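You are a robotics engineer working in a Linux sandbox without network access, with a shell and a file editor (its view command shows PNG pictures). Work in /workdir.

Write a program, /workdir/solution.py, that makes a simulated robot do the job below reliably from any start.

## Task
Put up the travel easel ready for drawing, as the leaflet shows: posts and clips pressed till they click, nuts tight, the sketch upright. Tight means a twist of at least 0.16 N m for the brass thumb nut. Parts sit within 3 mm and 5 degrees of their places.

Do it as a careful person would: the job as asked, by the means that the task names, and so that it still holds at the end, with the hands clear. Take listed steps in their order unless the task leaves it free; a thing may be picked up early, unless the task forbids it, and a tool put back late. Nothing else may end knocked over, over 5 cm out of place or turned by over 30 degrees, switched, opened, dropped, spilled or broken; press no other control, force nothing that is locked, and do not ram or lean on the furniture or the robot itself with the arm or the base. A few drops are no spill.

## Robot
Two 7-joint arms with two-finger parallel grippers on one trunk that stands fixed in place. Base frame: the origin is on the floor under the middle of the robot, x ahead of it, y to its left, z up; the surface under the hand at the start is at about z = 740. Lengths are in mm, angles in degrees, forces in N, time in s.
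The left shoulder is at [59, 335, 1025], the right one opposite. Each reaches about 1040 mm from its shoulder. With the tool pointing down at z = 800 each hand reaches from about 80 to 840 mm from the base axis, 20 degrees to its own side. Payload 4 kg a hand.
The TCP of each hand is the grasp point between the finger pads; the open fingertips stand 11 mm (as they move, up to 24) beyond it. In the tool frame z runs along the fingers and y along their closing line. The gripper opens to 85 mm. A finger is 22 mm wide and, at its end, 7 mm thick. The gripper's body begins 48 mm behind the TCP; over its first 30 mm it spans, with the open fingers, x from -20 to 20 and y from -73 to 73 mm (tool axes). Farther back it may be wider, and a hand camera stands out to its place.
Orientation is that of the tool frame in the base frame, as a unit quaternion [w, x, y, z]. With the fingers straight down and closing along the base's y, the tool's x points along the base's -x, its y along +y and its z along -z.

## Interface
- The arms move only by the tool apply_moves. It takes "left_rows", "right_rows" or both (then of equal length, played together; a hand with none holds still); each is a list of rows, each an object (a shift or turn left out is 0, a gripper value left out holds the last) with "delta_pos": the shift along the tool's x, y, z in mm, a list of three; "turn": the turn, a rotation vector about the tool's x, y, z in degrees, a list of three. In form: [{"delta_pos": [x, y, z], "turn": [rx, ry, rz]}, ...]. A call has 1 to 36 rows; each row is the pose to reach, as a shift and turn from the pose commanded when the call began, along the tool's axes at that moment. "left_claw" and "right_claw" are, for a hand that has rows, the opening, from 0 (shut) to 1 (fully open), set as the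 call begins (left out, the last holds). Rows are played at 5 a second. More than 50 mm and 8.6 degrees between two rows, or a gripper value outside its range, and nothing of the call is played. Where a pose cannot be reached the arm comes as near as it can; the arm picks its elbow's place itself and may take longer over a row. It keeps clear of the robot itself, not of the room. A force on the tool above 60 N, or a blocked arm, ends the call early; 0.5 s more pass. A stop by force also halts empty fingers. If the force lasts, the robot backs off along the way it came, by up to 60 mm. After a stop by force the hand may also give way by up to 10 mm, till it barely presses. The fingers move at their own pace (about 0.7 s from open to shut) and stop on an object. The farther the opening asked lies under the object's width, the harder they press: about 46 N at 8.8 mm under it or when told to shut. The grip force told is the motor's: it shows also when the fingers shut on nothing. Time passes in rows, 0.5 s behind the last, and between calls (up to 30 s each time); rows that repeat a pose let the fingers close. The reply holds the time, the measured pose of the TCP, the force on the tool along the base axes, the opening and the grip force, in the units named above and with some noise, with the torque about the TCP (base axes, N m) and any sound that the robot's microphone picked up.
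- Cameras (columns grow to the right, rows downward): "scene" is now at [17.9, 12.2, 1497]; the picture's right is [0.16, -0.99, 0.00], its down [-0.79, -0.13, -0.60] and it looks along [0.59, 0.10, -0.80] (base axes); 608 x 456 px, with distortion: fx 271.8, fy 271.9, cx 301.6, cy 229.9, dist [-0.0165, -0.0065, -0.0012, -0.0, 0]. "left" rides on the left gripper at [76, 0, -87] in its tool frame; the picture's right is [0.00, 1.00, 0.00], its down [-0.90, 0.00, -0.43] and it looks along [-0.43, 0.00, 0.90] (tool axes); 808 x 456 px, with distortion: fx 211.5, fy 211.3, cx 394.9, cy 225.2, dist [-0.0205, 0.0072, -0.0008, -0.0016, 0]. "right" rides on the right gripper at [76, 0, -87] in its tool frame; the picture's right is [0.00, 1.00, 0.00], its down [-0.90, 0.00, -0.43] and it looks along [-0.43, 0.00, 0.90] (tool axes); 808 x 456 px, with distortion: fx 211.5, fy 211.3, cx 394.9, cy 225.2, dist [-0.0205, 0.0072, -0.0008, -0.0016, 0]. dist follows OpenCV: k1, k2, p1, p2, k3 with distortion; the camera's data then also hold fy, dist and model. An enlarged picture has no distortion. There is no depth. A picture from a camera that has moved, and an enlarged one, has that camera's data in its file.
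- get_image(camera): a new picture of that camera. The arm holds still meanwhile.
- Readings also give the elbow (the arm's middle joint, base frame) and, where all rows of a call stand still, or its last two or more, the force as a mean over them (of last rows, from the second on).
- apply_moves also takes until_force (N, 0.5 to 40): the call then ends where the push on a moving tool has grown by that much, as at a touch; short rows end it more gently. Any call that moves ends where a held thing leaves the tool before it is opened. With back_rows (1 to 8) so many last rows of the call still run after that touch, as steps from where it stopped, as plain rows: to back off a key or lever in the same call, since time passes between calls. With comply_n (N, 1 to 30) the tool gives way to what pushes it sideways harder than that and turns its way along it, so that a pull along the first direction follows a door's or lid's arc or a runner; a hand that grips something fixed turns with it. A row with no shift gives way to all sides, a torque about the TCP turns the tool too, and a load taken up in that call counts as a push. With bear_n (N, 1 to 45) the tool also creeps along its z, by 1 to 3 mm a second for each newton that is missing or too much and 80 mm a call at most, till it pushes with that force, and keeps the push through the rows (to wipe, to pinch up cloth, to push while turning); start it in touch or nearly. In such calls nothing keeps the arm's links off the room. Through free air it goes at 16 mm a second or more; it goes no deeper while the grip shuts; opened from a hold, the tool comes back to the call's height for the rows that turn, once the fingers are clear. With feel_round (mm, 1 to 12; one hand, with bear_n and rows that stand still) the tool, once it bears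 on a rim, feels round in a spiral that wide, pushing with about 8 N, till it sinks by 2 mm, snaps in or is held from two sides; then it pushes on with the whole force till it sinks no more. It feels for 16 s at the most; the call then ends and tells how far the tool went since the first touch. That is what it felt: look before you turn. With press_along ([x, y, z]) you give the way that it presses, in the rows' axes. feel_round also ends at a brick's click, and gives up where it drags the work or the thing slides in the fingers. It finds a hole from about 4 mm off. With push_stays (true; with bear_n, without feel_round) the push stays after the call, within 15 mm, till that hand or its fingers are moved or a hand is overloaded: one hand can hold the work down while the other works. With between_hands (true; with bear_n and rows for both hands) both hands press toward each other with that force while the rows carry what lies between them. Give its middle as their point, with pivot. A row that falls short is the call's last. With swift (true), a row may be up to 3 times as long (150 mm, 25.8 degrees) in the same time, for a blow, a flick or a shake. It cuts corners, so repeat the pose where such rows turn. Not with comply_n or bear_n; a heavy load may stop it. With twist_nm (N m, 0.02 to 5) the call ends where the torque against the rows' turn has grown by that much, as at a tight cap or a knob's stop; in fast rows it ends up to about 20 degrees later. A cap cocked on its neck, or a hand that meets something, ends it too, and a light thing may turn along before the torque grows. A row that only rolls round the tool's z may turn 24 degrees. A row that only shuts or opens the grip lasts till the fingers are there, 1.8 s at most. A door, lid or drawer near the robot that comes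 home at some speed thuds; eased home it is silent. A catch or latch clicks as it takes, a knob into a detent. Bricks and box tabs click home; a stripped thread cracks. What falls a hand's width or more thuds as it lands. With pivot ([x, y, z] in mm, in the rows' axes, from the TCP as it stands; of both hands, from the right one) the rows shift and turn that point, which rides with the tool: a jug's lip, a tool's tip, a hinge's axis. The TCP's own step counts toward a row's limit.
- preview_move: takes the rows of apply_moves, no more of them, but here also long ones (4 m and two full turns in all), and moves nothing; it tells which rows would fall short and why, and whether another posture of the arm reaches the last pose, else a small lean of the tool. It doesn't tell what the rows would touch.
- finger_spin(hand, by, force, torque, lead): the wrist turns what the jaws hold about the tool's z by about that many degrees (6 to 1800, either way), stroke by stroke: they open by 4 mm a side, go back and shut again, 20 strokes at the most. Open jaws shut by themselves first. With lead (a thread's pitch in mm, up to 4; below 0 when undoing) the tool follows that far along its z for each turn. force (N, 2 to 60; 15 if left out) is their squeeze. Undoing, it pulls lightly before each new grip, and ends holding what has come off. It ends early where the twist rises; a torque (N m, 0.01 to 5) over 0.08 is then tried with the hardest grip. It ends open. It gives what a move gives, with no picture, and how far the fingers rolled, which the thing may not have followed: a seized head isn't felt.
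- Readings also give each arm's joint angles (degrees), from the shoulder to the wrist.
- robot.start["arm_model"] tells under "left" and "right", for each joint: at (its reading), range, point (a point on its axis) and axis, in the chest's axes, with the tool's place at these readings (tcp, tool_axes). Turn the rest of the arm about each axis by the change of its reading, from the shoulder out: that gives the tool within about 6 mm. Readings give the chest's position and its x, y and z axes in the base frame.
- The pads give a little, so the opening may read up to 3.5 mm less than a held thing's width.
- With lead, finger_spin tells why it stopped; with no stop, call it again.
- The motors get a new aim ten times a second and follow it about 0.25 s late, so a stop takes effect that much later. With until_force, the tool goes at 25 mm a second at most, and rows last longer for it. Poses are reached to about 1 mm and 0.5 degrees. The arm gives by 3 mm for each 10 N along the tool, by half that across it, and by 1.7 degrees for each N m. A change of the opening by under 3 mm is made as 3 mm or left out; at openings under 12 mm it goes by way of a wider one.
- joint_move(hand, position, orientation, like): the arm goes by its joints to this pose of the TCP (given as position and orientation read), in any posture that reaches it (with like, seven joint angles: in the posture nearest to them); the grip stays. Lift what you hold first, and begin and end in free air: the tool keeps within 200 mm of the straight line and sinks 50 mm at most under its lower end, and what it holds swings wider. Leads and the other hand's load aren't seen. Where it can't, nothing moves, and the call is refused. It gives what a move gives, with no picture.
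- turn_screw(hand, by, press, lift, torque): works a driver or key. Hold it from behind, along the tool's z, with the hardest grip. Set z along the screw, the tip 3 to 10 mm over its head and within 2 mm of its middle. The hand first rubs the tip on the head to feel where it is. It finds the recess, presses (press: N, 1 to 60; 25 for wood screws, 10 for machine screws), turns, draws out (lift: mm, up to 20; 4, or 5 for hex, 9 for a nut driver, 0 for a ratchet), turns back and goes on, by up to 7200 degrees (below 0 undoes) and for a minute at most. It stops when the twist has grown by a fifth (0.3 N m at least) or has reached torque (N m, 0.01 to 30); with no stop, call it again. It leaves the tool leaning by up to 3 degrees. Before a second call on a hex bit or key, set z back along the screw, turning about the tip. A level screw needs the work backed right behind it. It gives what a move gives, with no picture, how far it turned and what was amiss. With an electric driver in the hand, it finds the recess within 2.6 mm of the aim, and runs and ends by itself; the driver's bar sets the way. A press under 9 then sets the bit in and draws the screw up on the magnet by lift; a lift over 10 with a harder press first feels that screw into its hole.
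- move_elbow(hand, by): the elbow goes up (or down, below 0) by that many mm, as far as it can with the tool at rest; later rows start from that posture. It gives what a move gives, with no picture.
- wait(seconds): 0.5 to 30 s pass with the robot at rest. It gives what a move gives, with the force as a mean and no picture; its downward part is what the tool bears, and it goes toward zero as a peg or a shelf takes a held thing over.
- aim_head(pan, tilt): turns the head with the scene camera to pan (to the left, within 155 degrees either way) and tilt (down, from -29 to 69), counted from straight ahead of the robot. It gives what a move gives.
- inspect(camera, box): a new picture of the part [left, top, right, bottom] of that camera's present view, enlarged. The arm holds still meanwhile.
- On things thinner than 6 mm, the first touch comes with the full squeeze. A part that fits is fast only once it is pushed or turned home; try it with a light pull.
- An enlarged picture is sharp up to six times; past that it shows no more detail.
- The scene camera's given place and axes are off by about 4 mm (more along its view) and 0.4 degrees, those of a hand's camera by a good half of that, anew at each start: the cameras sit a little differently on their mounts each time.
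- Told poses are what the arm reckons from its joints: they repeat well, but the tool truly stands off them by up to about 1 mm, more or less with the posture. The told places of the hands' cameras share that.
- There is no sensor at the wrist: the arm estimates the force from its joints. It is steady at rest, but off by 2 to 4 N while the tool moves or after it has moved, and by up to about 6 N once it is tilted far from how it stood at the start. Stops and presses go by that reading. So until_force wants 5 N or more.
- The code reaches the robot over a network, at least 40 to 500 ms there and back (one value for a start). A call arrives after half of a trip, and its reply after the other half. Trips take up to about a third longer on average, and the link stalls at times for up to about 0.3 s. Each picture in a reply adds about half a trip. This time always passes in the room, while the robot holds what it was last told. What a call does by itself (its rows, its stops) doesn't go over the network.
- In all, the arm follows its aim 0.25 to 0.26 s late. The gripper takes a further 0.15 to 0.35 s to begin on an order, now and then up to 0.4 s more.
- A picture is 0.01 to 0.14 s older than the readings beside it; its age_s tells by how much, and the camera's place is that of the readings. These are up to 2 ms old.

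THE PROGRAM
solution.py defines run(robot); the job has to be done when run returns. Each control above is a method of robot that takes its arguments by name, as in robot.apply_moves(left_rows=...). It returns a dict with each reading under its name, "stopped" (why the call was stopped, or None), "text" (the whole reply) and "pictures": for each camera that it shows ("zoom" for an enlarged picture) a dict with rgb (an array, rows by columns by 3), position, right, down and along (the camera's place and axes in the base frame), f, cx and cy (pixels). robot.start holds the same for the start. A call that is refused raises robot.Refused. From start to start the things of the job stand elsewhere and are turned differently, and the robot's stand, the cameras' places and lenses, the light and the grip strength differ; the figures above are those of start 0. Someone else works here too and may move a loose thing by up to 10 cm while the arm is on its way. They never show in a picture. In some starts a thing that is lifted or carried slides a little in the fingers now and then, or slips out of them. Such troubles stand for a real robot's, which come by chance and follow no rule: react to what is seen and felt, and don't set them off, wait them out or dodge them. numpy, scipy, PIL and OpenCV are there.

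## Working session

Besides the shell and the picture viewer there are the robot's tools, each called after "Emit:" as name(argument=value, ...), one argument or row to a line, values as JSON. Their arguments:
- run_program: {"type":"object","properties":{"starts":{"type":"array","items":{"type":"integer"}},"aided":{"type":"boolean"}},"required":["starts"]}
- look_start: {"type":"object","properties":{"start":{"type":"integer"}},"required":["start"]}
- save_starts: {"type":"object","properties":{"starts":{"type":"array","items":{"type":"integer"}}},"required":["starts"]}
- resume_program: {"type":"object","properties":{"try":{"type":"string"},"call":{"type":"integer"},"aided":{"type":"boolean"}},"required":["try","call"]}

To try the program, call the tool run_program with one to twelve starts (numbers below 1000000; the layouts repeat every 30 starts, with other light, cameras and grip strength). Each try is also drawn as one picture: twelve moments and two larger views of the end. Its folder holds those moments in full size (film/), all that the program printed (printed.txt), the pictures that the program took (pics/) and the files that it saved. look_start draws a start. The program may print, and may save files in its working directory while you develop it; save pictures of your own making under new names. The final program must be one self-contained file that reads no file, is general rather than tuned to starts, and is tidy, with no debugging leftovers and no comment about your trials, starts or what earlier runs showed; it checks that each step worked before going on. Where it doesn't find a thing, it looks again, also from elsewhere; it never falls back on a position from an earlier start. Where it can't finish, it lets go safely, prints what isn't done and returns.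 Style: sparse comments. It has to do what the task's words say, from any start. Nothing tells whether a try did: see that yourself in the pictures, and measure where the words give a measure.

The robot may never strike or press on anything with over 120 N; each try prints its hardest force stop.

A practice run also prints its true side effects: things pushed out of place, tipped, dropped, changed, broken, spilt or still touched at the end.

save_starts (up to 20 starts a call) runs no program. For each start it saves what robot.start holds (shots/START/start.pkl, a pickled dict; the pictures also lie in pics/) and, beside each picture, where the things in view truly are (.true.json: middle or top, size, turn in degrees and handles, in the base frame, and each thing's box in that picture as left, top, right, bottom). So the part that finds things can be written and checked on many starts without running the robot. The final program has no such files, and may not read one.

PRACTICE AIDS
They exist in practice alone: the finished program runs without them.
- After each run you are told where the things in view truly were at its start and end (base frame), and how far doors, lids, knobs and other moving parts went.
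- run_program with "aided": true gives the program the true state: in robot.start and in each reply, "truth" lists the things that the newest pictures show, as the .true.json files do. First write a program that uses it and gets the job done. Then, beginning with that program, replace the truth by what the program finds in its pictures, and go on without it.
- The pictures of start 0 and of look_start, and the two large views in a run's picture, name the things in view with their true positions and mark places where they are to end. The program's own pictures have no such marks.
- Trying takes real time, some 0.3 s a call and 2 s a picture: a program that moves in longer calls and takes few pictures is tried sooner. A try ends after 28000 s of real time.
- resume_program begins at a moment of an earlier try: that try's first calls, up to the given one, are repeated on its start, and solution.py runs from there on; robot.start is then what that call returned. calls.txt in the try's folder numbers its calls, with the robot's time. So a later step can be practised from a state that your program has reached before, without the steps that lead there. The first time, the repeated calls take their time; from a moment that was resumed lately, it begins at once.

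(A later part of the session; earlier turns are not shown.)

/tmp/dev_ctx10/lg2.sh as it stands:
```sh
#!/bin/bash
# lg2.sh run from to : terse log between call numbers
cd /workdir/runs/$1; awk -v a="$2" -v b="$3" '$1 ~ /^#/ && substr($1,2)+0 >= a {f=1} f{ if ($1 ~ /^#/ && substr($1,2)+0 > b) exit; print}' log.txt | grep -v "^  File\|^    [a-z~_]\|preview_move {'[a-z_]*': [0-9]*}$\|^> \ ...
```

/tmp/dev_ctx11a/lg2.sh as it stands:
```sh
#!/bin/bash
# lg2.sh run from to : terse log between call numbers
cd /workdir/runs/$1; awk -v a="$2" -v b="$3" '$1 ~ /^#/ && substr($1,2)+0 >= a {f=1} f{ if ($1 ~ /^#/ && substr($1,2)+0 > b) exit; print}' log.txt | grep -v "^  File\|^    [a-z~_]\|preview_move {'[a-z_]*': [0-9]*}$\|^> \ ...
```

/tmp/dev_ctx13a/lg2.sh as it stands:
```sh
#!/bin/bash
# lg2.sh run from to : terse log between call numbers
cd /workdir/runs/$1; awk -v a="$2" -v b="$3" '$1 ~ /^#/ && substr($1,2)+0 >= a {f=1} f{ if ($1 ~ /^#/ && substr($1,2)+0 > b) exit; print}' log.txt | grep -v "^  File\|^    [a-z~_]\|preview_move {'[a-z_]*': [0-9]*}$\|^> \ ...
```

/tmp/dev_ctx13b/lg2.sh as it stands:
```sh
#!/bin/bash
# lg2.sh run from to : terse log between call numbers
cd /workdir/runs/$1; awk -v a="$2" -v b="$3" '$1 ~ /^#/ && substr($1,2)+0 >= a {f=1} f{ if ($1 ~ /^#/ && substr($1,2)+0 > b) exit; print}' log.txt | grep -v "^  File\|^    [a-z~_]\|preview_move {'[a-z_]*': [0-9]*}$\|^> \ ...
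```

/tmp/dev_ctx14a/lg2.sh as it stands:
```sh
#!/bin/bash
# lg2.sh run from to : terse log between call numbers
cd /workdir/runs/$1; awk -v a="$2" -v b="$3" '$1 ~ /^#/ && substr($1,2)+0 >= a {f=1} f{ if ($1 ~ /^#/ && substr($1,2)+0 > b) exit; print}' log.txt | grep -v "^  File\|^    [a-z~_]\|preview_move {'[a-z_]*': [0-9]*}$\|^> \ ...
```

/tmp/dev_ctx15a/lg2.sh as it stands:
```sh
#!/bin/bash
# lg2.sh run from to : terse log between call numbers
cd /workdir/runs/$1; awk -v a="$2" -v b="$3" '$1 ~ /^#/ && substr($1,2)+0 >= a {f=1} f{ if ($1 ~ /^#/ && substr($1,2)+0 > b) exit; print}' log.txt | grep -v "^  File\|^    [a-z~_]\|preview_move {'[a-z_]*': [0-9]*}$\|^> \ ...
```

```bash
cd /workdir/dev; cat a_geom.py b_models.py
```

```text
"""Puts up the travel easel as its leaflet shows.

Every part is known as a small solid model. A part is found by its colour and outline, and its
pose is then fitted to the edges in enlarged hand-camera pictures: before it is gripped, in the
hand next to its seat, and once more after it was let go. Lengths are in mm, angles in degrees.
"""
import collections
import contextlib
import functools
import itertools
import re

import cv2
import numpy as np
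from scipy.optimize import least_squares
from scipy.spatial import ConvexHull, cKDTree
from scipy.spatial.transform import Rotation

X, Y, Z = np.eye(3)
TABLE, REACH = 740.0, 930.0


class Trouble(Exception):
    """A step did not work and may be tried again."""


# ---------------------------------------------------------------- poses (4 x 4 matrices)

def unit(v):
    v = np.asarray(v, float)
    return v / (np.linalg.norm(v, axis=-1, keepdims=True) + 1e-12)


def pose(place=(0, 0, 0), rotvec=(0, 0, 0)):
    T = np.eye(4)
    T[:3, :3] = Rotation.from_rotvec(rotvec, degrees=True).as_matrix()
    T[:3, 3] = place
    return T


def shift(x=0.0, y=0.0, z=0.0):
    T = np.eye(4)
    T[:3, 3] = x, y, z
    return T


def turn(axis, angle):
    return pose(rotvec=np.multiply(axis, angle))


def frame(place, y, z):
    T = shift(*place)
    T[:3, 2] = unit(z)
    T[:3, 0] = unit(np.cross(y, z))
    T[:3, 1] = np.cross(T[:3, 2], T[:3, 0])
    return T


def inv(T):
    return np.linalg.inv(T)


def carry(T, points):
    return np.asarray(points, float) @ T[:3, :3].T + T[:3, 3]


def moved(T, by):
    return shift(*by) @ T


def rotvec(T):
    return Rotation.from_matrix(T[:3, :3]).as_rotvec(degrees=True)


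def apart(A, B):
    """Distance and angle between two poses."""
    return np.linalg.norm(A[:3, 3] - B[:3, 3]), np.linalg.norm(rotvec(inv(A) @ B))


def angle(a, b):
    return np.degrees(np.arccos(np.clip(np.sum(unit(a) * unit(b), -1), -1, 1)))


def heading(v):
    return np.degrees(np.arctan2(v[1], v[0]))


def swing(a, b):
    """The shortest turn from direction a to direction b, as a rotation vector."""
    return unit(np.cross(a, b)) * angle(a, b)


def blend(A, B, step, turn_step=8.0, laps=0):
    """Poses from A (left out) to B; laps adds whole turns about the z axis."""
    tip = swing(A[:3, 2], B[:3, 2])
    roll = rotvec(inv(pose(rotvec=tip) @ A) @ B)[2] + 360 * laps
    way = B[:3, 3] - A[:3, 3]
    n = int(max(np.linalg.norm(way) / step, np.hypot(np.linalg.norm(tip), roll) / turn_step)) + 1
    poses = []
    for t in np.arange(1, n + 1) / n:
        T = pose(rotvec=tip * t) @ A @ turn(Z, roll * t)
        T[:3, 3] = A[:3, 3] + way * t
        poses.append(T)
    return poses


# ---------------------------------------------------------------- solid models

def box(x, y, z):
    return np.array(list(itertools.product(x, y, z)), float)


def square(half, z):
    return box((-half, half), (-half, half), (z,))


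def oblong(x, y, z):
    return np.array([[x[0], y[0], z], [x[1], y[0], z], [x[1], y[1], z], [x[0], y[1], z]], float)


def circle(radius, z, at=(0, 0), n=20):
    a = (np.arange(n) + 0.5) * 2 * np.pi / n
    return np.c_[at[0] + radius * np.cos(a), at[1] + radius * np.sin(a), np.full(n, z)]


def lathe(*rings, at=(0, 0), n=20):
    return np.vstack([circle(radius, z, at, n) for radius, z in rings])


def prism(outline, x):
    """An outline in y and z, drawn out along x."""
    return np.array([(u, y, z) for u in x for y, z in outline], float)


class Shape:
    """Convex solids, each with a tint, and the rims of holes (outline, outward normal) in them."""

    def __init__(self, solids, rims=(), step=1.2):
        self.solids = [np.asarray(corners, float) for corners, _ in solids]
        self.tints = [tint for _, tint in solids]
        self.corners = np.vstack(self.solids)
        self.size = np.ptp(self.corners, axis=0)
        self.middle = self.corners.min(0) + self.size / 2
        self.radius = np.linalg.norm(self.corners - self.middle, axis=1).max()
        self.hulls = [ConvexHull(corners) for corners in self.solids]
        self.faces = [h.equations[np.unique(h.equations.round(3) + 0.0, axis=0, return_index=True)[1]]
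                      for h in self.hulls]
        self.planes = np.vstack(self.faces)
        self.first = np.cumsum([0] + [len(f) for f in self.faces[:-1]])
        self.rims, self.step = rims, step

    @staticmethod
    def union(members):
        solids = [(carry(T, corners), tint) for shape, T in members
                  for corners, tint in zip(shape.solids, shape.tints)]
        rims = [(carry(T, outline), T[:3, :3] @ normal) for shape, T in members for outline, normal in shape.rims]
        return Shape(solids, rims, 1.5)

    def depth(self, points):
        """How far outside the shape the points lie, at least; below 0 they are inside."""
        return np.min([(faces[:, :3] @ points.T + faces[:, 3:]).max(0) for faces in self.faces], 0)

    def hides(self, eye, points, swell=-0.15):
        a = points @ self.planes[:, :3].T + self.planes[:, 3] - swell
        b = self.planes[:, :3] @ eye + self.planes[:, 3] - swell
        t = a / np.where(a == b, 1e-9, a - b)
        enter = np.where(a > 0, np.where(b < 0, t, 9), 0)
        leave = np.where(b > 0, np.where(a < 0, t, -9), 1)
        return (np.maximum.reduceat(enter, self.first, axis=1)
                < np.minimum.reduceat(leave, self.first, axis=1)).any(1)

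    def edges(self):
        """Rows of point, direction, the normals of the two faces, and the solid (-1: a rim)."""
        lines = []
        for k, hull in enumerate(self.hulls):
            normals = hull.equations[:, :3]
            for i, neighbours in enumerate(hull.neighbors):
                for c, j in enumerate(neighbours):
                    if j > i and normals[i] @ normals[j] < 0.9999:
                        a, b = hull.points[np.delete(hull.simplices[i], c)]
                        lines.append((a, b, normals[i], normals[j], k))
        for outline, normal in self.rims:
            for a, b in zip(outline, np.roll(outline, 1, 0)):
                lines.append((a, b, normal, unit(outline.mean(0) - (a + b) / 2), -1))
        rows = []
        for a, b, n1, n2, k in lines:
            n = max(1, round(np.linalg.norm(b - a) / self.step))
            rows += [[*(a + (b - a) * t), *unit(b - a), *n1, *n2, k] for t in (np.arange(n) + 0.5) / n]
        rows = np.array(rows)
        across = unit(rows[:, 6:9] - rows[:, 9:12]) * 0.5
        buried = np.minimum(self.depth(rows[:, :3] + across), self.depth(rows[:, :3] - across)) < -0.02
        return rows[~buried | (rows[:, 12] < 0)]

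    @functools.cache
    def skin(self, spacing):
        """Rows of point, normal and solid, spread over the outer surface."""
        rows = []
        for k, hull in enumerate(self.hulls):
            for triangle, plane in zip(hull.points[hull.simplices], hull.equations):
                apex = np.argmin(np.linalg.norm(np.roll(triangle, 1, 0) - np.roll(triangle, 2, 0), axis=1))
                a, b, c = np.roll(triangle, -apex, 0)
                for t in np.linspace(0, 1, int(np.linalg.norm(b - a) / spacing * 1.5) + 2):
                    line = np.linspace(a + t * (b - a), a + t * (c - a),
                                       int(t * np.linalg.norm(c - b) / spacing * 1.5) + 2)
                    rows.append(np.c_[line, np.tile([*plane[:3], k], (len(line), 1))])
        rows = np.vstack(rows)
        rows = rows[self.depth(rows[:, :3] + 0.1 * rows[:, 3:6]) > 0]
        cell = np.c_[np.round(rows[:, :3] / spacing), np.round(rows[:, 3:6])] + 0.0
        return rows[np.unique(cell, axis=0, return_index=True)[1]]

    def rests(self):
        """The poses in which the shape can lie on a level top, with its middle over the origin."""
        centre = np.average([(s.min(0) + s.max(0)) / 2 for s in self.solids], 0,
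                            [h.volume for h in self.hulls])
        hull, rests = ConvexHull(self.corners), []
        for plane in sorted(hull.equations, key=lambda plane: -np.abs(plane[:3]).max().round(4)):
            if any(angle(-T[2, :3], plane[:3]) < 20 for T in rests):
                continue
            T = pose(rotvec=swing(plane[:3], -Z) if plane[2] < 0.9999 else 180 * X)
            points = carry(T, self.corners)
            foot = points[points[:, 2] < points[:, 2].min() + 0.05, :2]
            rim = ConvexHull(foot, qhull_options='QJ').equations
            weight = carry(T, centre)
            if -(rim[:, :2] @ weight[:2] + rim[:, 2]).max() > 0.03 * (weight[2] - points[:, 2].min()):
                rests.append(moved(T, -np.r_[carry(T, self.middle)[:2], points[:, 2].min()]))
        return rests


def gap(shape, T, cloud):
    """The least distance, up to 40 mm, from a shape at T to a cloud of points."""
    points = T[:3, :3].T @ cloud.T - (T[:3, 3] @ T[:3, :3])[:, None]
    near = (np.abs(points - shape.middle[:, None]) < shape.size[:, None] / 2 + 40).all(0)
    return shape.depth(points[:, near].T).min(initial=40)


def headroom(shape, T):
    """How far the shape's lowest corner stands over the table."""
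    return (T[..., 2, :3] @ shape.corners.T).min(-1) + T[..., 2, 3] - TABLE


# ---------------------------------------------------------------- the parts
# The easel's frame lies on the table between the four sockets: x to the right, y to the back.

SLOPE = 25.0
DECK = 22.0
POST_X, POST_Y = 115.0, 68.0
SHORT_RISE = 30.0
TALL_RISE = SHORT_RISE + 2 * POST_Y * np.tan(np.radians(SLOPE))
COLLAR = 30.0
RAMP = shift(z=DECK + (SHORT_RISE + TALL_RISE) / 2) @ turn(X, SLOPE)
STUD_Y, ARM_THICK, LEDGE_THICK = -67.3, 15.6, 18.0
STUDS = RAMP @ shift(0, STUD_Y, ARM_THICK)
LEDGE = STUDS @ shift(y=-1)  # it slides down the slope by the play of its holes
FACE = LEDGE @ shift(y=20)
NOTCH_X, NOTCH_Y = 65.0, 150.0


def post_shape(rise, collar):
    top = shift(z=rise) @ turn(X, SLOPE)
    lean = np.tan(np.radians(SLOPE))
    neck = [(x, y, rise + y * lean - 2.4) for x in (-10, 10) for y in (-10, 10)]
    crown = carry(top, box((-8.5, 8.5), (-9.5, 9.5), (0,)))
    solids = [(np.vstack([square(10, 0), neck, crown]), 'wood'),
              (np.vstack([square(7, 0), square(7, -13.4), square(5, -16.1)]), 'wood'),
              (carry(top, lathe((4.04, 0), (4.04, 8.5), (2.3, 10.2), n=16)), 'pale')]
    if collar:
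        solids.append((box((-13, 13), (-10, 10), (0, COLLAR)), 'wood'))
    return Shape(solids, step=0.8)


def base_shape():
    solids = [(box((x - 13, x + 13), (-90, 90), (3, DECK)), 'wood') for x in (-POST_X, POST_X)]
    solids += [(box((-102, 102), (y - 8.8, y + 8.8), (7, 17)), 'wood') for y in (-72, 72)]
    solids += [(box((x - 1, x + 1), (-70, 70), (0, 3)), None) for x in (-POST_X, POST_X)]
    solids.append((box((128, 200), (-90, 16), (3, DECK)), 'wood'))
    rims = [oblong((x - 7.3, x + 7.3), (y - 7.3, y + 7.3), DECK)
            for x in (-POST_X, POST_X) for y in (-POST_Y, POST_Y)]
    rims += [oblong((169.4, 184.6), (-35.6, 5.6), DECK), circle(15.3, DECK, (177, -66))]
    return Shape(solids, [(rim, Z) for rim in rims], step=1.5)


def rail_shape():
    rims = [(oblong((x - 10.7, x + 10.7), (-10.7, 10.7), z), side * Z)
            for x in (-POST_X, POST_X) for z, side in ((0, -1), (12, 1))]
    return Shape([(box((-133, 133), (-17, 17), (0, 12)), 'wood')], rims)


def arm_shape():
    solids = [(box((-10, 10), (-91, 97), (0, ARM_THICK)), 'wood'),
              (lathe((3, ARM_THICK), (3, 43.2), (2.3, 44), at=(0, STUD_Y), n=12), 'brass')]
    return Shape(solids, [(circle(4.6, 0, (0, y)), -Z) for y in (-75, 75)])


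def ledge_shape():
    solids = [(box((-140, 140), (-22, 20), (0, LEDGE_THICK)), 'wood'),
              (box((-98, 98), (-22, -17), (LEDGE_THICK, 25)), 'wood')]
    return Shape(solids, [(circle(3.8, z, (x, 0)), side * Z)
                          for x in (-POST_X, POST_X) for z, side in ((0, -1), (LEDGE_THICK, 1))])


def board_shape():
    solids = [(box((-140, 140), (0, NOTCH_Y), (0, 6)), 'pale')]
    for low, high in (((-140, -85.5), (-140, -89)), ((-44.5, 44.5), (-41, 41)), ((85.5, 140), (89, 140))):
        solids.append((np.vstack([box(low, (NOTCH_Y,), (0, 6)), box(high, (157,), (0, 6))]), 'pale'))
    solids += [(box((x - 5, x + 5), (27, 116), (-8, 0)), 'wood') for x in (-98.5, 98.5)]
    return Shape(solids, step=2.0)


def clip_shape():
    solids = [(box((-20, 20), (0, 1.6), (-9.5, 9.5)), 'black')]
    for side in (-1, 1):
        wall = [(0, 7.9), (0, 9.5), (-19.2, 7.9), (-19.2, 9.5)]
        flare = [(-19.2, 7.9), (-19.2, 9.5), (-24.8, 10.5), (-24.8, 12.1)]
        solids += [(prism(np.multiply(part, (1, side)), (-20, 20)), 'black') for part in (wall, flare)]
    return Shape(solids, step=0.8)


def pencil_shape():
    along = turn(Y, 90)
    barrel = carry(along, lathe((4, -86), (4, 65), n=6))
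    ends = [np.array([a, b]) for ring in barrel.reshape(2, 6, 3) for a, b in zip(ring, np.roll(ring, 1, 0))]
    return Shape([(barrel, 'green'), (carry(along, lathe((3.6, 65), (1.1, 81.3), n=12)), 'pale'),
                  (carry(along, lathe((1.1, 81.3), (0.3, 85.8), n=6)), None)],
                 [(end, unit(end.mean(0) * (0, 1, 1))) for end in ends])


def holder_shape():
    rims = [(oblong((x - 7.6, x + 7.6), (-7.6, 7.6), 20), Z) for x in (-72, -24, 24, 72)]
    return Shape([(box((-96, 96), (-22, 22), (0, 20)), 'pale')], rims, step=1.5)


def leaflet_shape():
    page = shift(z=4.4) @ turn(X, 60)
    solids = [(carry(page, box((-210, 210), (0, 300), (0, 3))), 'white'), (box((-209, 209), (4, 180), (0, 3)), None),
              (prism([(8, 3), (172, 3), (140, 235)], (-128, 128)), None)]
    return Shape(solids, [(carry(page, oblong((-201, 201), (6.7, 269), 3)), page[:3, 2])], step=4)


SHAPES = {
    'base': base_shape(),
    'tall post': post_shape(TALL_RISE, True),
    'short post': post_shape(SHORT_RISE, False),
    'rail': rail_shape(),
    'arm': arm_shape(),
    'ledge': ledge_shape(),
    'nut': Shape([(lathe((11.2, 3), (11.8, 3.6), (11.8, 12.4), (11.2, 13)), 'brass'),
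                  (lathe((7.4, 0), (7.4, 3)), 'brass')],
                 [(circle(3.3, 0), -Z), (circle(3.3, 13), Z)], step=0.8),
    'board': board_shape(),
    'pad': Shape([(box((-103, 105), (0, 148), (0, 9)), 'white'), (box((-105, -103), (142, 148), (0, 9)), None)], step=2.0),
    'clip': clip_shape(),
    'bottle': Shape([(lathe((13, 0), (14.5, 2), (14.5, 7)), 'black'), (lathe((14.5, 7), (14.5, 31)), None),
                     (lathe((14.5, 31), (14.5, 38), (12, 43), (8, 45.7)), 'sepia'),
                     (lathe((10.1, 45.7), (10.1, 58), (5, 60)), 'white'),
                     (lathe((5, 60), (3, 72), n=12), 'white')], step=1.0),
    'eraser': Shape([(np.vstack([box((-7, 7), (-19, 19), (1, 25)), box((-6, 6), (-20, 20), (1, 25)),
                                box((-6, 6), (-19, 19), (0, 26))]), 'blue')], step=0.8),
    'pencil': pencil_shape(),
    'holder': holder_shape(),
    'cradle': Shape([(box((x - 5, x + 5), y, z), 'pale') for x in (-45, 45)
                     for y, z in (((-15, 15), (0, 12)), ((-8, -5), (12, 19)), ((5, 8), (12, 19)))]
                    + [(box((-40, 40), (-10, 10), (0, 3)), 'pale')]),
    'rack': Shape([(box((-75, 75), (-76, 16), (0, 6)), None)]
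                  + [(box((-75, 75), (y - 3, y + 3), (6, 28)), 'pale') for y in (-65, -46, -11, 5)], step=3),
    'leaflet': leaflet_shape(),
}
UPRIGHT = turn(X, 90)
RIDERS = {
    'rack': [('board', shift(z=6) @ UPRIGHT), ('pad', shift(0, -51, 6) @ UPRIGHT)],
    'holder': [('tall post', shift(x, 0, 20)) for x in (-24, 24)],
    'cradle': [('pencil', shift(4, 0, 15.7))],
}


MOUNT = frame((75.6, 0, -86), (-0.9027, 0, -0.4303), (-0.4303, 0, 0.9027))


def fingertip(width):
    """How far the fingertips stand beyond the TCP at this opening."""
    return np.sqrt(57.13 ** 2 - (min(width, 85) / 2 - 4.93) ** 2) - 32.4


def open_pads():
    """The edges of the open finger pads that the hand's camera sees free of the linkage."""
    tip = fingertip(85)
    arc = [(6 + 5 * np.cos(a), tip - 5 + 5 * np.sin(a)) for a in np.radians([0, 22.5, 45, 67.5, 90])]
    outline = [(x * side, z) for x, z in [(11, tip - 30), *arc] for side in (-1, 1)]
    pads = Shape([([(x, side * y, z) for x, z in outline for y in (42.7, 49.3)], 'black')
                  for side in (-1, 1)], step=0.5)
    x, _, z = pads.edges[:, :3].T
    pads.edges = pads.edges[(z > tip - 9) | (x < -10.9) & (z > tip - 29)]
    return pads


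@functools.cache
def gripper(width, cameras=True):
    """The gripper at an opening, with the wrist and what stands out from it, in the tool's frame."""
    tip, gap = fingertip(width), width / 2
    arc = [(6 + 5 * np.cos(a), tip - 5 + 5 * np.sin(a)) for a in np.radians([0, 45, 90])]
    pad = [(x * side, y, z) for x, z in [(11, tip - 38), *arc] for side in (-1, 1) for y in (gap, gap + 6.6)]
    finger = prism([(gap + 6, tip - 5), (gap + 10, tip - 10), (gap + 15, tip - 32), (gap + 6, tip - 38)], (-8, 8))
    knuckle = prism([(gap + 6, tip - 38), (gap + 15, tip - 30), (gap + 30, tip - 47), (gap + 31, tip - 55),
                     (62 + width / 14, -66 - width / 4), (30, -95)], (-14, 14))
    link = prism([(gap + 3, tip - 42), (gap + 13, tip - 42), (20, -80), (6, -72)], (-20, 20))
    solids = [np.multiply(part, (1, side, 1)) for part in (pad, finger, knuckle, link) for side in (-1, 1)]
    solids.append(np.vstack([box((-22, 22), (-38, 38), (-56,)), lathe((45, -100), (47, -360), n=8)]))
    if cameras:
        solids += [box((-60, -30), (-22, 22), (-128, -82)), box((40, 95), (-17, 17), (-118, -80)),
                   box((0, 84), (-47, 47), (-165, -130))]
    return Shape([(solid, 'black') for solid in solids])


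# ---------------------------------------------------------------- how the parts are held

SPARE = 10.0


def yaws(count):
    return [turn(Z, 360 * k / count) for k in range(count)]


def grips(points, spans, bites, leans=60, toward=-Z, rolls=(np.eye(4),), skews=(), makeshift=False):
    """Rows for Grips. spans: closing line and width; bites: how far the fingertips go past the point."""
    rows = []
    for point, (line, width), lean, bite, side, roll, skew in itertools.product(
            points, spans, range(-leans, leans + 1, 15), bites, (1, -1), rolls, (0, *skews)):
        T = roll @ frame(point, side * line, carry(turn(line, lean), toward)) @ turn(X, skew)
        cost = 0.15 * (bites[0] - bite) + 0.02 * np.linalg.norm(np.subtract(point, points[0])) + 0.25 * abs(skew)
        rows.append((T @ shift(z=bite - fingertip(width)), width, abs(lean), makeshift or skew != 0, cost + 2 * makeshift))
    return rows


class Grips:
    """Tool poses in a part's frame, each with the width between the pads and a cost.

    A makeshift grip only serves to fetch a part that lies awkwardly and to set it down elsewhere.
    """

    def __init__(self, shape, groups):
        rows = [(T, width, *rest) for T, width, *rest in itertools.chain(*groups)
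                if gap(gripper(round(width + SPARE)), T, shape.skin(4)[:, :3]) > 2.5]
        self.poses, self.widths, self.leans, self.makeshift, self.costs = map(np.array, zip(*rows))


def flips(kind):
    middle = shift(*SHAPES[kind].middle)
    return [np.eye(4)] + [middle @ turn(axis, 180) @ inv(middle) for axis in (X, Y, Z)]


def round_spans(width):
    return [(T[:3, 0], width) for T in yaws(12)[:6]]


PENCIL_ROLLS = [turn(X, roll) for roll in (0, -30, 30, -60, 60, -15, 15)]
GRIPS = {kind: Grips(SHAPES[kind], groups) for kind, *groups in [
    ('tall post', grips([(0, 0, 64)], [(X, 20), (Y, 20)], (11, 6, 3), 135, skews=(-15, 15)),
     grips([(0, 0, 45), (0, 0, 82)], [(X, 20), (Y, 20)], (3,), 135, makeshift=True),
     grips([(0, 0, 12)], [(X, 26), (Y, 20)], (3,), 135, makeshift=True)),
    ('short post', grips([(0, 0, 15)], [(X, 20), (Y, 20)], (9, 6, 3), 135, skews=(-15, 15))),
    ('rail', grips([(x, 0, 6) for x in (0, -28, 28, -56, 56, -84, 84)], [(Y, 34)], (4.3, 2.6, 0.5), 45),
     grips([(x, 11, 6) for x in (0, -40, 40)], [(Z, 12)], (4, 0), 30, -Y, makeshift=True)),
    ('arm', grips([(0, y, 7.5) for y in (0, -25, 25, 50)], [(X, 20)], (5.5, 4, 2, 0), 45, skews=(-12, 12)),
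     grips([(0, STUD_Y, 33)], [(Y, 6)], (3.5,), 90, makeshift=True),
     *(grips([(0, y, 7.8) for y in (0, -35, 45)], [(Z, ARM_THICK)], (2,), 30, way, makeshift=True) for way in (X, -X))),
    ('ledge', grips([(x, -1, 9) for x in (0, -36, 36, -72, 72)], [(Y, 42)], (7, 5, 3), 45),
     grips([(x, 14, 9) for x in (0, -40, 40)], [(Z, LEDGE_THICK)], (4,), 30, -Y, makeshift=True),
     grips([(x, -19.5, 12.5) for x in (0, -40, 40)], [(Z, 25)], (9,), 30, Y, makeshift=True)),
    ('nut', grips([(0, 0, 8)], round_spans(23.6), (5.5, 2.5, 0.5), 45),
     grips([(0, 0, 5), (0, 0, 8)], [(Y, 23.6)], (3, 0.5), 120, Z, makeshift=True)),
    ('board', grips([(0, 135, 3)], [(Z, 6)], (4,), 45, -Y)),
    ('pad', grips([(0, 126, 4.5)], [(Z, 9)], (4,), 45, -Y)),
    ('clip', grips([(0, 2.5, z) for z in (-8, 8)], [(X, 40)], (7.5,), 90, -Y, skews=(-12, 12)),
     grips([(0, -14, z) for z in (-4, 4)], [(X, 40)], (7.5, 4), 90, Y, makeshift=True),
     grips([(x, -8, 0) for x in (-12, 12)], [(Z, 19)], (6, 2), 180, -Y, makeshift=True)),
    ('eraser', grips([(0, 0, 21)], [(X, 14), (Y, 40)], (5, 3, 0), 45),
     grips([(0, 0, 17)], [(X, 14), (Y, 40)], (3, 1), 135, makeshift=True),
     grips([(0, 0, 13)], [(Z, 26)], (3,), 135, X, makeshift=True)),
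    ('bottle', grips([(0, 0, 32)], round_spans(29), (7, 3)),
     grips([(0, 0, 26)], [(Y, 29)], (7, 3), 120, Z, makeshift=True)),
    ('pencil', grips([(x, 0, 0) for x in (0, -20, 20, -42, 42, -64, 60)], [(Y, 7)], (4.5, 2.2), 30, rolls=PENCIL_ROLLS)),
]}
# Turns that suit a part's seat as well, that leave its shape as it is, and that leave it much alike from afar.
SAME = {'rail': yaws(2), 'nut': yaws(12), 'bottle': yaws(12), 'eraser': yaws(2),
        'clip': [np.eye(4), turn(Y, 180)], 'pencil': PENCIL_ROLLS}
TWINS = dict(SAME, rail=flips('rail'), eraser=flips('eraser'), pencil=[turn(X, 60 * k) for k in range(6)])
ALIKE = {'tall post': yaws(4), 'short post': yaws(4) + [turn(X, 180) @ T for T in yaws(4)],
         'arm': yaws(2), 'ledge': yaws(2), 'pencil': yaws(2), 'cradle': yaws(2),
         'clip': [turn(X, 90 * k) for k in range(4)]}
```

```bash
cd /workdir/dev; ./lg2.sh 037_start207 148 216 240; echo ------; ./lg2.sh 037_start208 246 278 240
```

```text
#150 {L10, claw: 1.0} p[400.0,570.4,1029.4] F[0.3,-1.2,0.1] w85.2 g0.0
#152 {R16, claw: 1.0} p[533.2,-98.9,834.7] F[-3.8,-0.2,1.3] w85.2 g0.0
#154 {R5, claw: 0.35} p[534.1,-99.4,799.1] F[-2.4,-0.2,-0.1] w30.4 g0.1
#155 {R13, until_force: 9} p[533.2,-99.2,766.5] F[-2.2,0.9,1.1] w30.4 g0.0
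feel left -0.0
#156 {R1, claw: 0.0} p[533.1,-99.3,766.7] F[-2.9,0.8,1.6] w20.0 g41.5
#157 {R5} p[532.3,-99.4,800.0] F[-0.4,-0.6,-1.2] w0.0 g31.0 STOP  4 (right hand): the held thing left the tool;  | stopped in row 4 (right hand): the held thing left the tool; 
! take: the arm slipped out
fits 1.00/0.89 0.91/0.87
! attempt: the arm slipped out
> attempt the right arm 
> find_lost 
> survey 
> send_home right
#159 {R17, claw: 1.0} p[400.8,-570.3,1029.9] F[-2.9,-0.2,-0.4] w85.2 g0.0
#160 aim_head {pan: 4, tilt: 53}
#168 {R14, claw: 1.0} p[567.3,-150.0,973.2] F[-0.8,2.0,1.3] w85.2 g0.0
plan arm at [536. -98. 762.] up [  0   0 100] cost 0.2 0.4s [(0, 1, L, 0, 0.0, 0.2)]
> take left arm   
> send_home right
#172 {R14, claw: 1.0} p[400.3,-570.6,1030.6] F[-2.1,-0.1,1.1] w85.2 g0.0
#174 {L20, claw: 1.0} p[532.9,-97.9,836.3] F[-0.4,-0.5,-1.0] w85.2 g0.0
#176 {L5, claw: 0.35} p[533.1,-99.5,798.2] F[-0.3,-0.1,-0.2] w30.0 g0.1
#177 {L13, until_force: 9} p[532.4,-99.8,767.0] F[-0.2,0.0,0.4] w30.0 g0.1
feel left 0.5
#178 {L1, claw: 0.0} p[532.4,-99.8,767.3] F[-0.2,0.0,0.2] w20.0 g41.8
#179 {L5} p[532.4,-99.5,802.6] F[0.6,-0.1,0.1] w0.0 g33.7 STOP  5 (left hand): the held thing left the tool;  | stopped in row 5 (left hand): the held thing left the tool; 
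! take: the arm slipped out
fits 1.00/0.90 0.89/0.87 0.89/0.87 0.65/0.84 0.56/0.85 0.89/0.87 0.63/0.84 1.00/0.90 0.89/0.87 0.89/0.87 0.56/0.85 0.54/0.85 0.89/0.87 0.63/0.84
! attempt: the arm slipped out
> attempt the right arm 
> find_lost 
> survey 
> send_home left
#181 {L20, claw: 1.0} p[400.0,570.4,1030.5] F[0.7,-0.2,-0.7] w85.2 g0.1
#182 aim_head {pan: 4, tilt: 53}
#190 {R14, claw: 1.0} p[565.9,-152.9,975.0] F[-0.8,-1.1,1.3] w85.2 g0.0
plan arm at [ 536. -102.  762.] up [  0   0 100] cost 0.3 0.4s [(0, 1, R, 15, 0.2, 0.1)]
> take right arm   
#194 {R10, claw: 1.0} p[556.7,-104.7,834.6] F[-2.1,1.7,-0.8] w85.2 g0.1
#196 {R5, claw: 0.35} p[547.2,-104.1,798.6] F[-2.8,1.0,-0.7] w30.4 g0.0
#197 {R13, until_force: 9} p[538.6,-103.2,767.4] F[-5.0,1.9,0.4] w30.4 g0.1
feel left 0.0
#198 {R1, claw: 0.0} p[538.5,-103.2,767.6] F[-5.0,2.0,0.0] w20.0 g42.1
#199 {R5} p[539.0,-103.1,802.8] F[-2.6,-0.1,1.2] w0.0 g30.9 STOP  5 (right hand): the held thing left the tool;  | stopped in row 5 (right hand): the held thing left the tool; 
! take: the arm slipped out
fits 1.00/0.87 0.93/0.81 0.93/0.81 1.00/0.87 0.43/0.79 0.35/0.66 0.28/0.80 0.34/0.82 0.22/0.80 0.17/0.75 0.19/0.73 0.24/0.78 0.35/0.84 0.27/0.79
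! attempt: the arm slipped out
> attempt the right arm 
> find_lost 
> survey 
> send_home right
#201 {R17, claw: 1.0} p[399.0,-569.8,1030.1] F[-1.5,0.2,-0.1] w85.2 g0.1
#202 joint_move {hand: right, position: [400.0, -570.0, 1030.0], orientation: [-0.0, 1.0, -0.08, -0.0], like: [-35, 20, 0, 88, 0, 72, 26]} p[400.4,-569.8,1030.1] F[-2.6,0.9,1.5] w85.2 g0.1
#203 aim_head {pan: 4, tilt: 53}
#211 {R14, claw: 1.0} p[568.0,-154.2,973.4] F[-0.3,-0.7,0.8] w85.2 g0.0
plan arm at [ 537. -102.  762.] up [  0   0 100] cost 0.8 0.3s [(0, 1, L, 0, 0.5, 0.3)]
> take left arm   
> send_home right
#215 {R14, claw: 1.0} p[402.0,-570.9,1030.7] F[0.2,2.7,0.1] w85.2 g0.1
------
#246 {R4, claw: 1.0} p[399.6,-569.3,1030.4] F[-0.6,1.4,-0.9] w85.3 g0.1
#247 joint_move {hand: right, position: [400.0, -570.0, 1030.0], orientation: [-0.0, 1.0, -0.08, -0.0], like: [-35, 20, 0, 88, 0, 72, 26]} p[400.0,-569.8,1030.0] F[0.3,1.0,0.1] w85.3 g0.1
#249 {L8, claw: 1.0} p[593.1,584.5,968.6] F[-1.3,1.8,-1.9] w85.3 g0.0
#251 {L5, claw: 0.19} p[602.2,580.0,931.9] F[-0.2,-0.1,-0.4] w15.7 g0.1
#252 {L13, until_force: 9} p[609.7,578.9,901.3] F[0.9,3.7,-1.5] w15.7 g0.1
feel left 0.4
#253 {L1, claw: 0.0} p[609.7,578.8,901.4] F[0.8,3.3,-1.4] w5.9 g48.8
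#254 {L5} p[609.2,579.2,936.4] F[0.2,1.9,-3.5] w0.0 g40.2 STOP  5 (left hand): the held thing left the tool;  | stopped in row 5 (left hand): the held thing left the tool; 
! take: the board slipped out
fits 0.80/0.77 0.80/0.77 0.59/0.76 0.63/0.77 0.80/0.77 0.56/0.75
! attempt: the board slipped out
> attempt the board 
> find_lost 
> survey 
> send_home left
#256 {L9, claw: 1.0} p[400.0,569.9,1030.3] F[-0.4,0.1,0.2] w84.8 g0.1
#257 aim_head {pan: 4, tilt: 53}
#265 {L9, claw: 1.0} p[665.5,609.0,1036.8] F[-0.9,2.0,-0.7] w84.8 g0.1
plan board at [615. 580. 824.] up [  0 100   0] cost 2.3 0.2s [(0, 1, L, 15, 0.9, 1.4)]
> take left board   
#269 {L19, claw: 1.0} p[591.4,584.3,969.2] F[-0.1,1.1,-1.1] w84.8 g0.1
#271 {L5, claw: 0.19} p[601.4,580.6,931.3] F[2.8,2.0,0.4] w15.7 g0.0
#272 {L12, until_force: 9} p[608.7,578.6,901.4] F[-1.0,0.4,-1.7] w15.7 g0.0
feel left 0.6
#273 {L1, claw: 0.0} p[608.6,578.7,901.4] F[-0.9,0.2,-1.7] w5.9 g48.5
#274 {L5} p[608.5,578.3,936.1] F[0.6,1.9,-4.9] w5.9 g49.1
fits 0.83/0.87 0.83/0.86 0.56/0.86 0.65/0.86 0.85/0.87 0.60/0.86 0.84/0.87 0.84/0.86 0.59/0.87 0.68/0.86 0.84/0.86 0.65/0.87 0.14/0.32 0.24/0.49
took True [ 33.3   2.9 152. ] r[  15.4 -119.6  119.5]
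#276 {L19} p[586.6,202.7,1003.8] F[0.5,-0.1,-2.8] w5.9 g48.9
> aim left the board
fits 0.97/0.98 0.88/0.83
held [ 33.    2.6 152. ] r[  15.3 -119.6  119.4]
fits 0.84/0.94 0.82/0.95 0.82/0.94 0.49/0.88 0.84/0.94 0.83/0.95
easel [602.7 194.8 740.1] r[  0.1   0.  -95. ]
```

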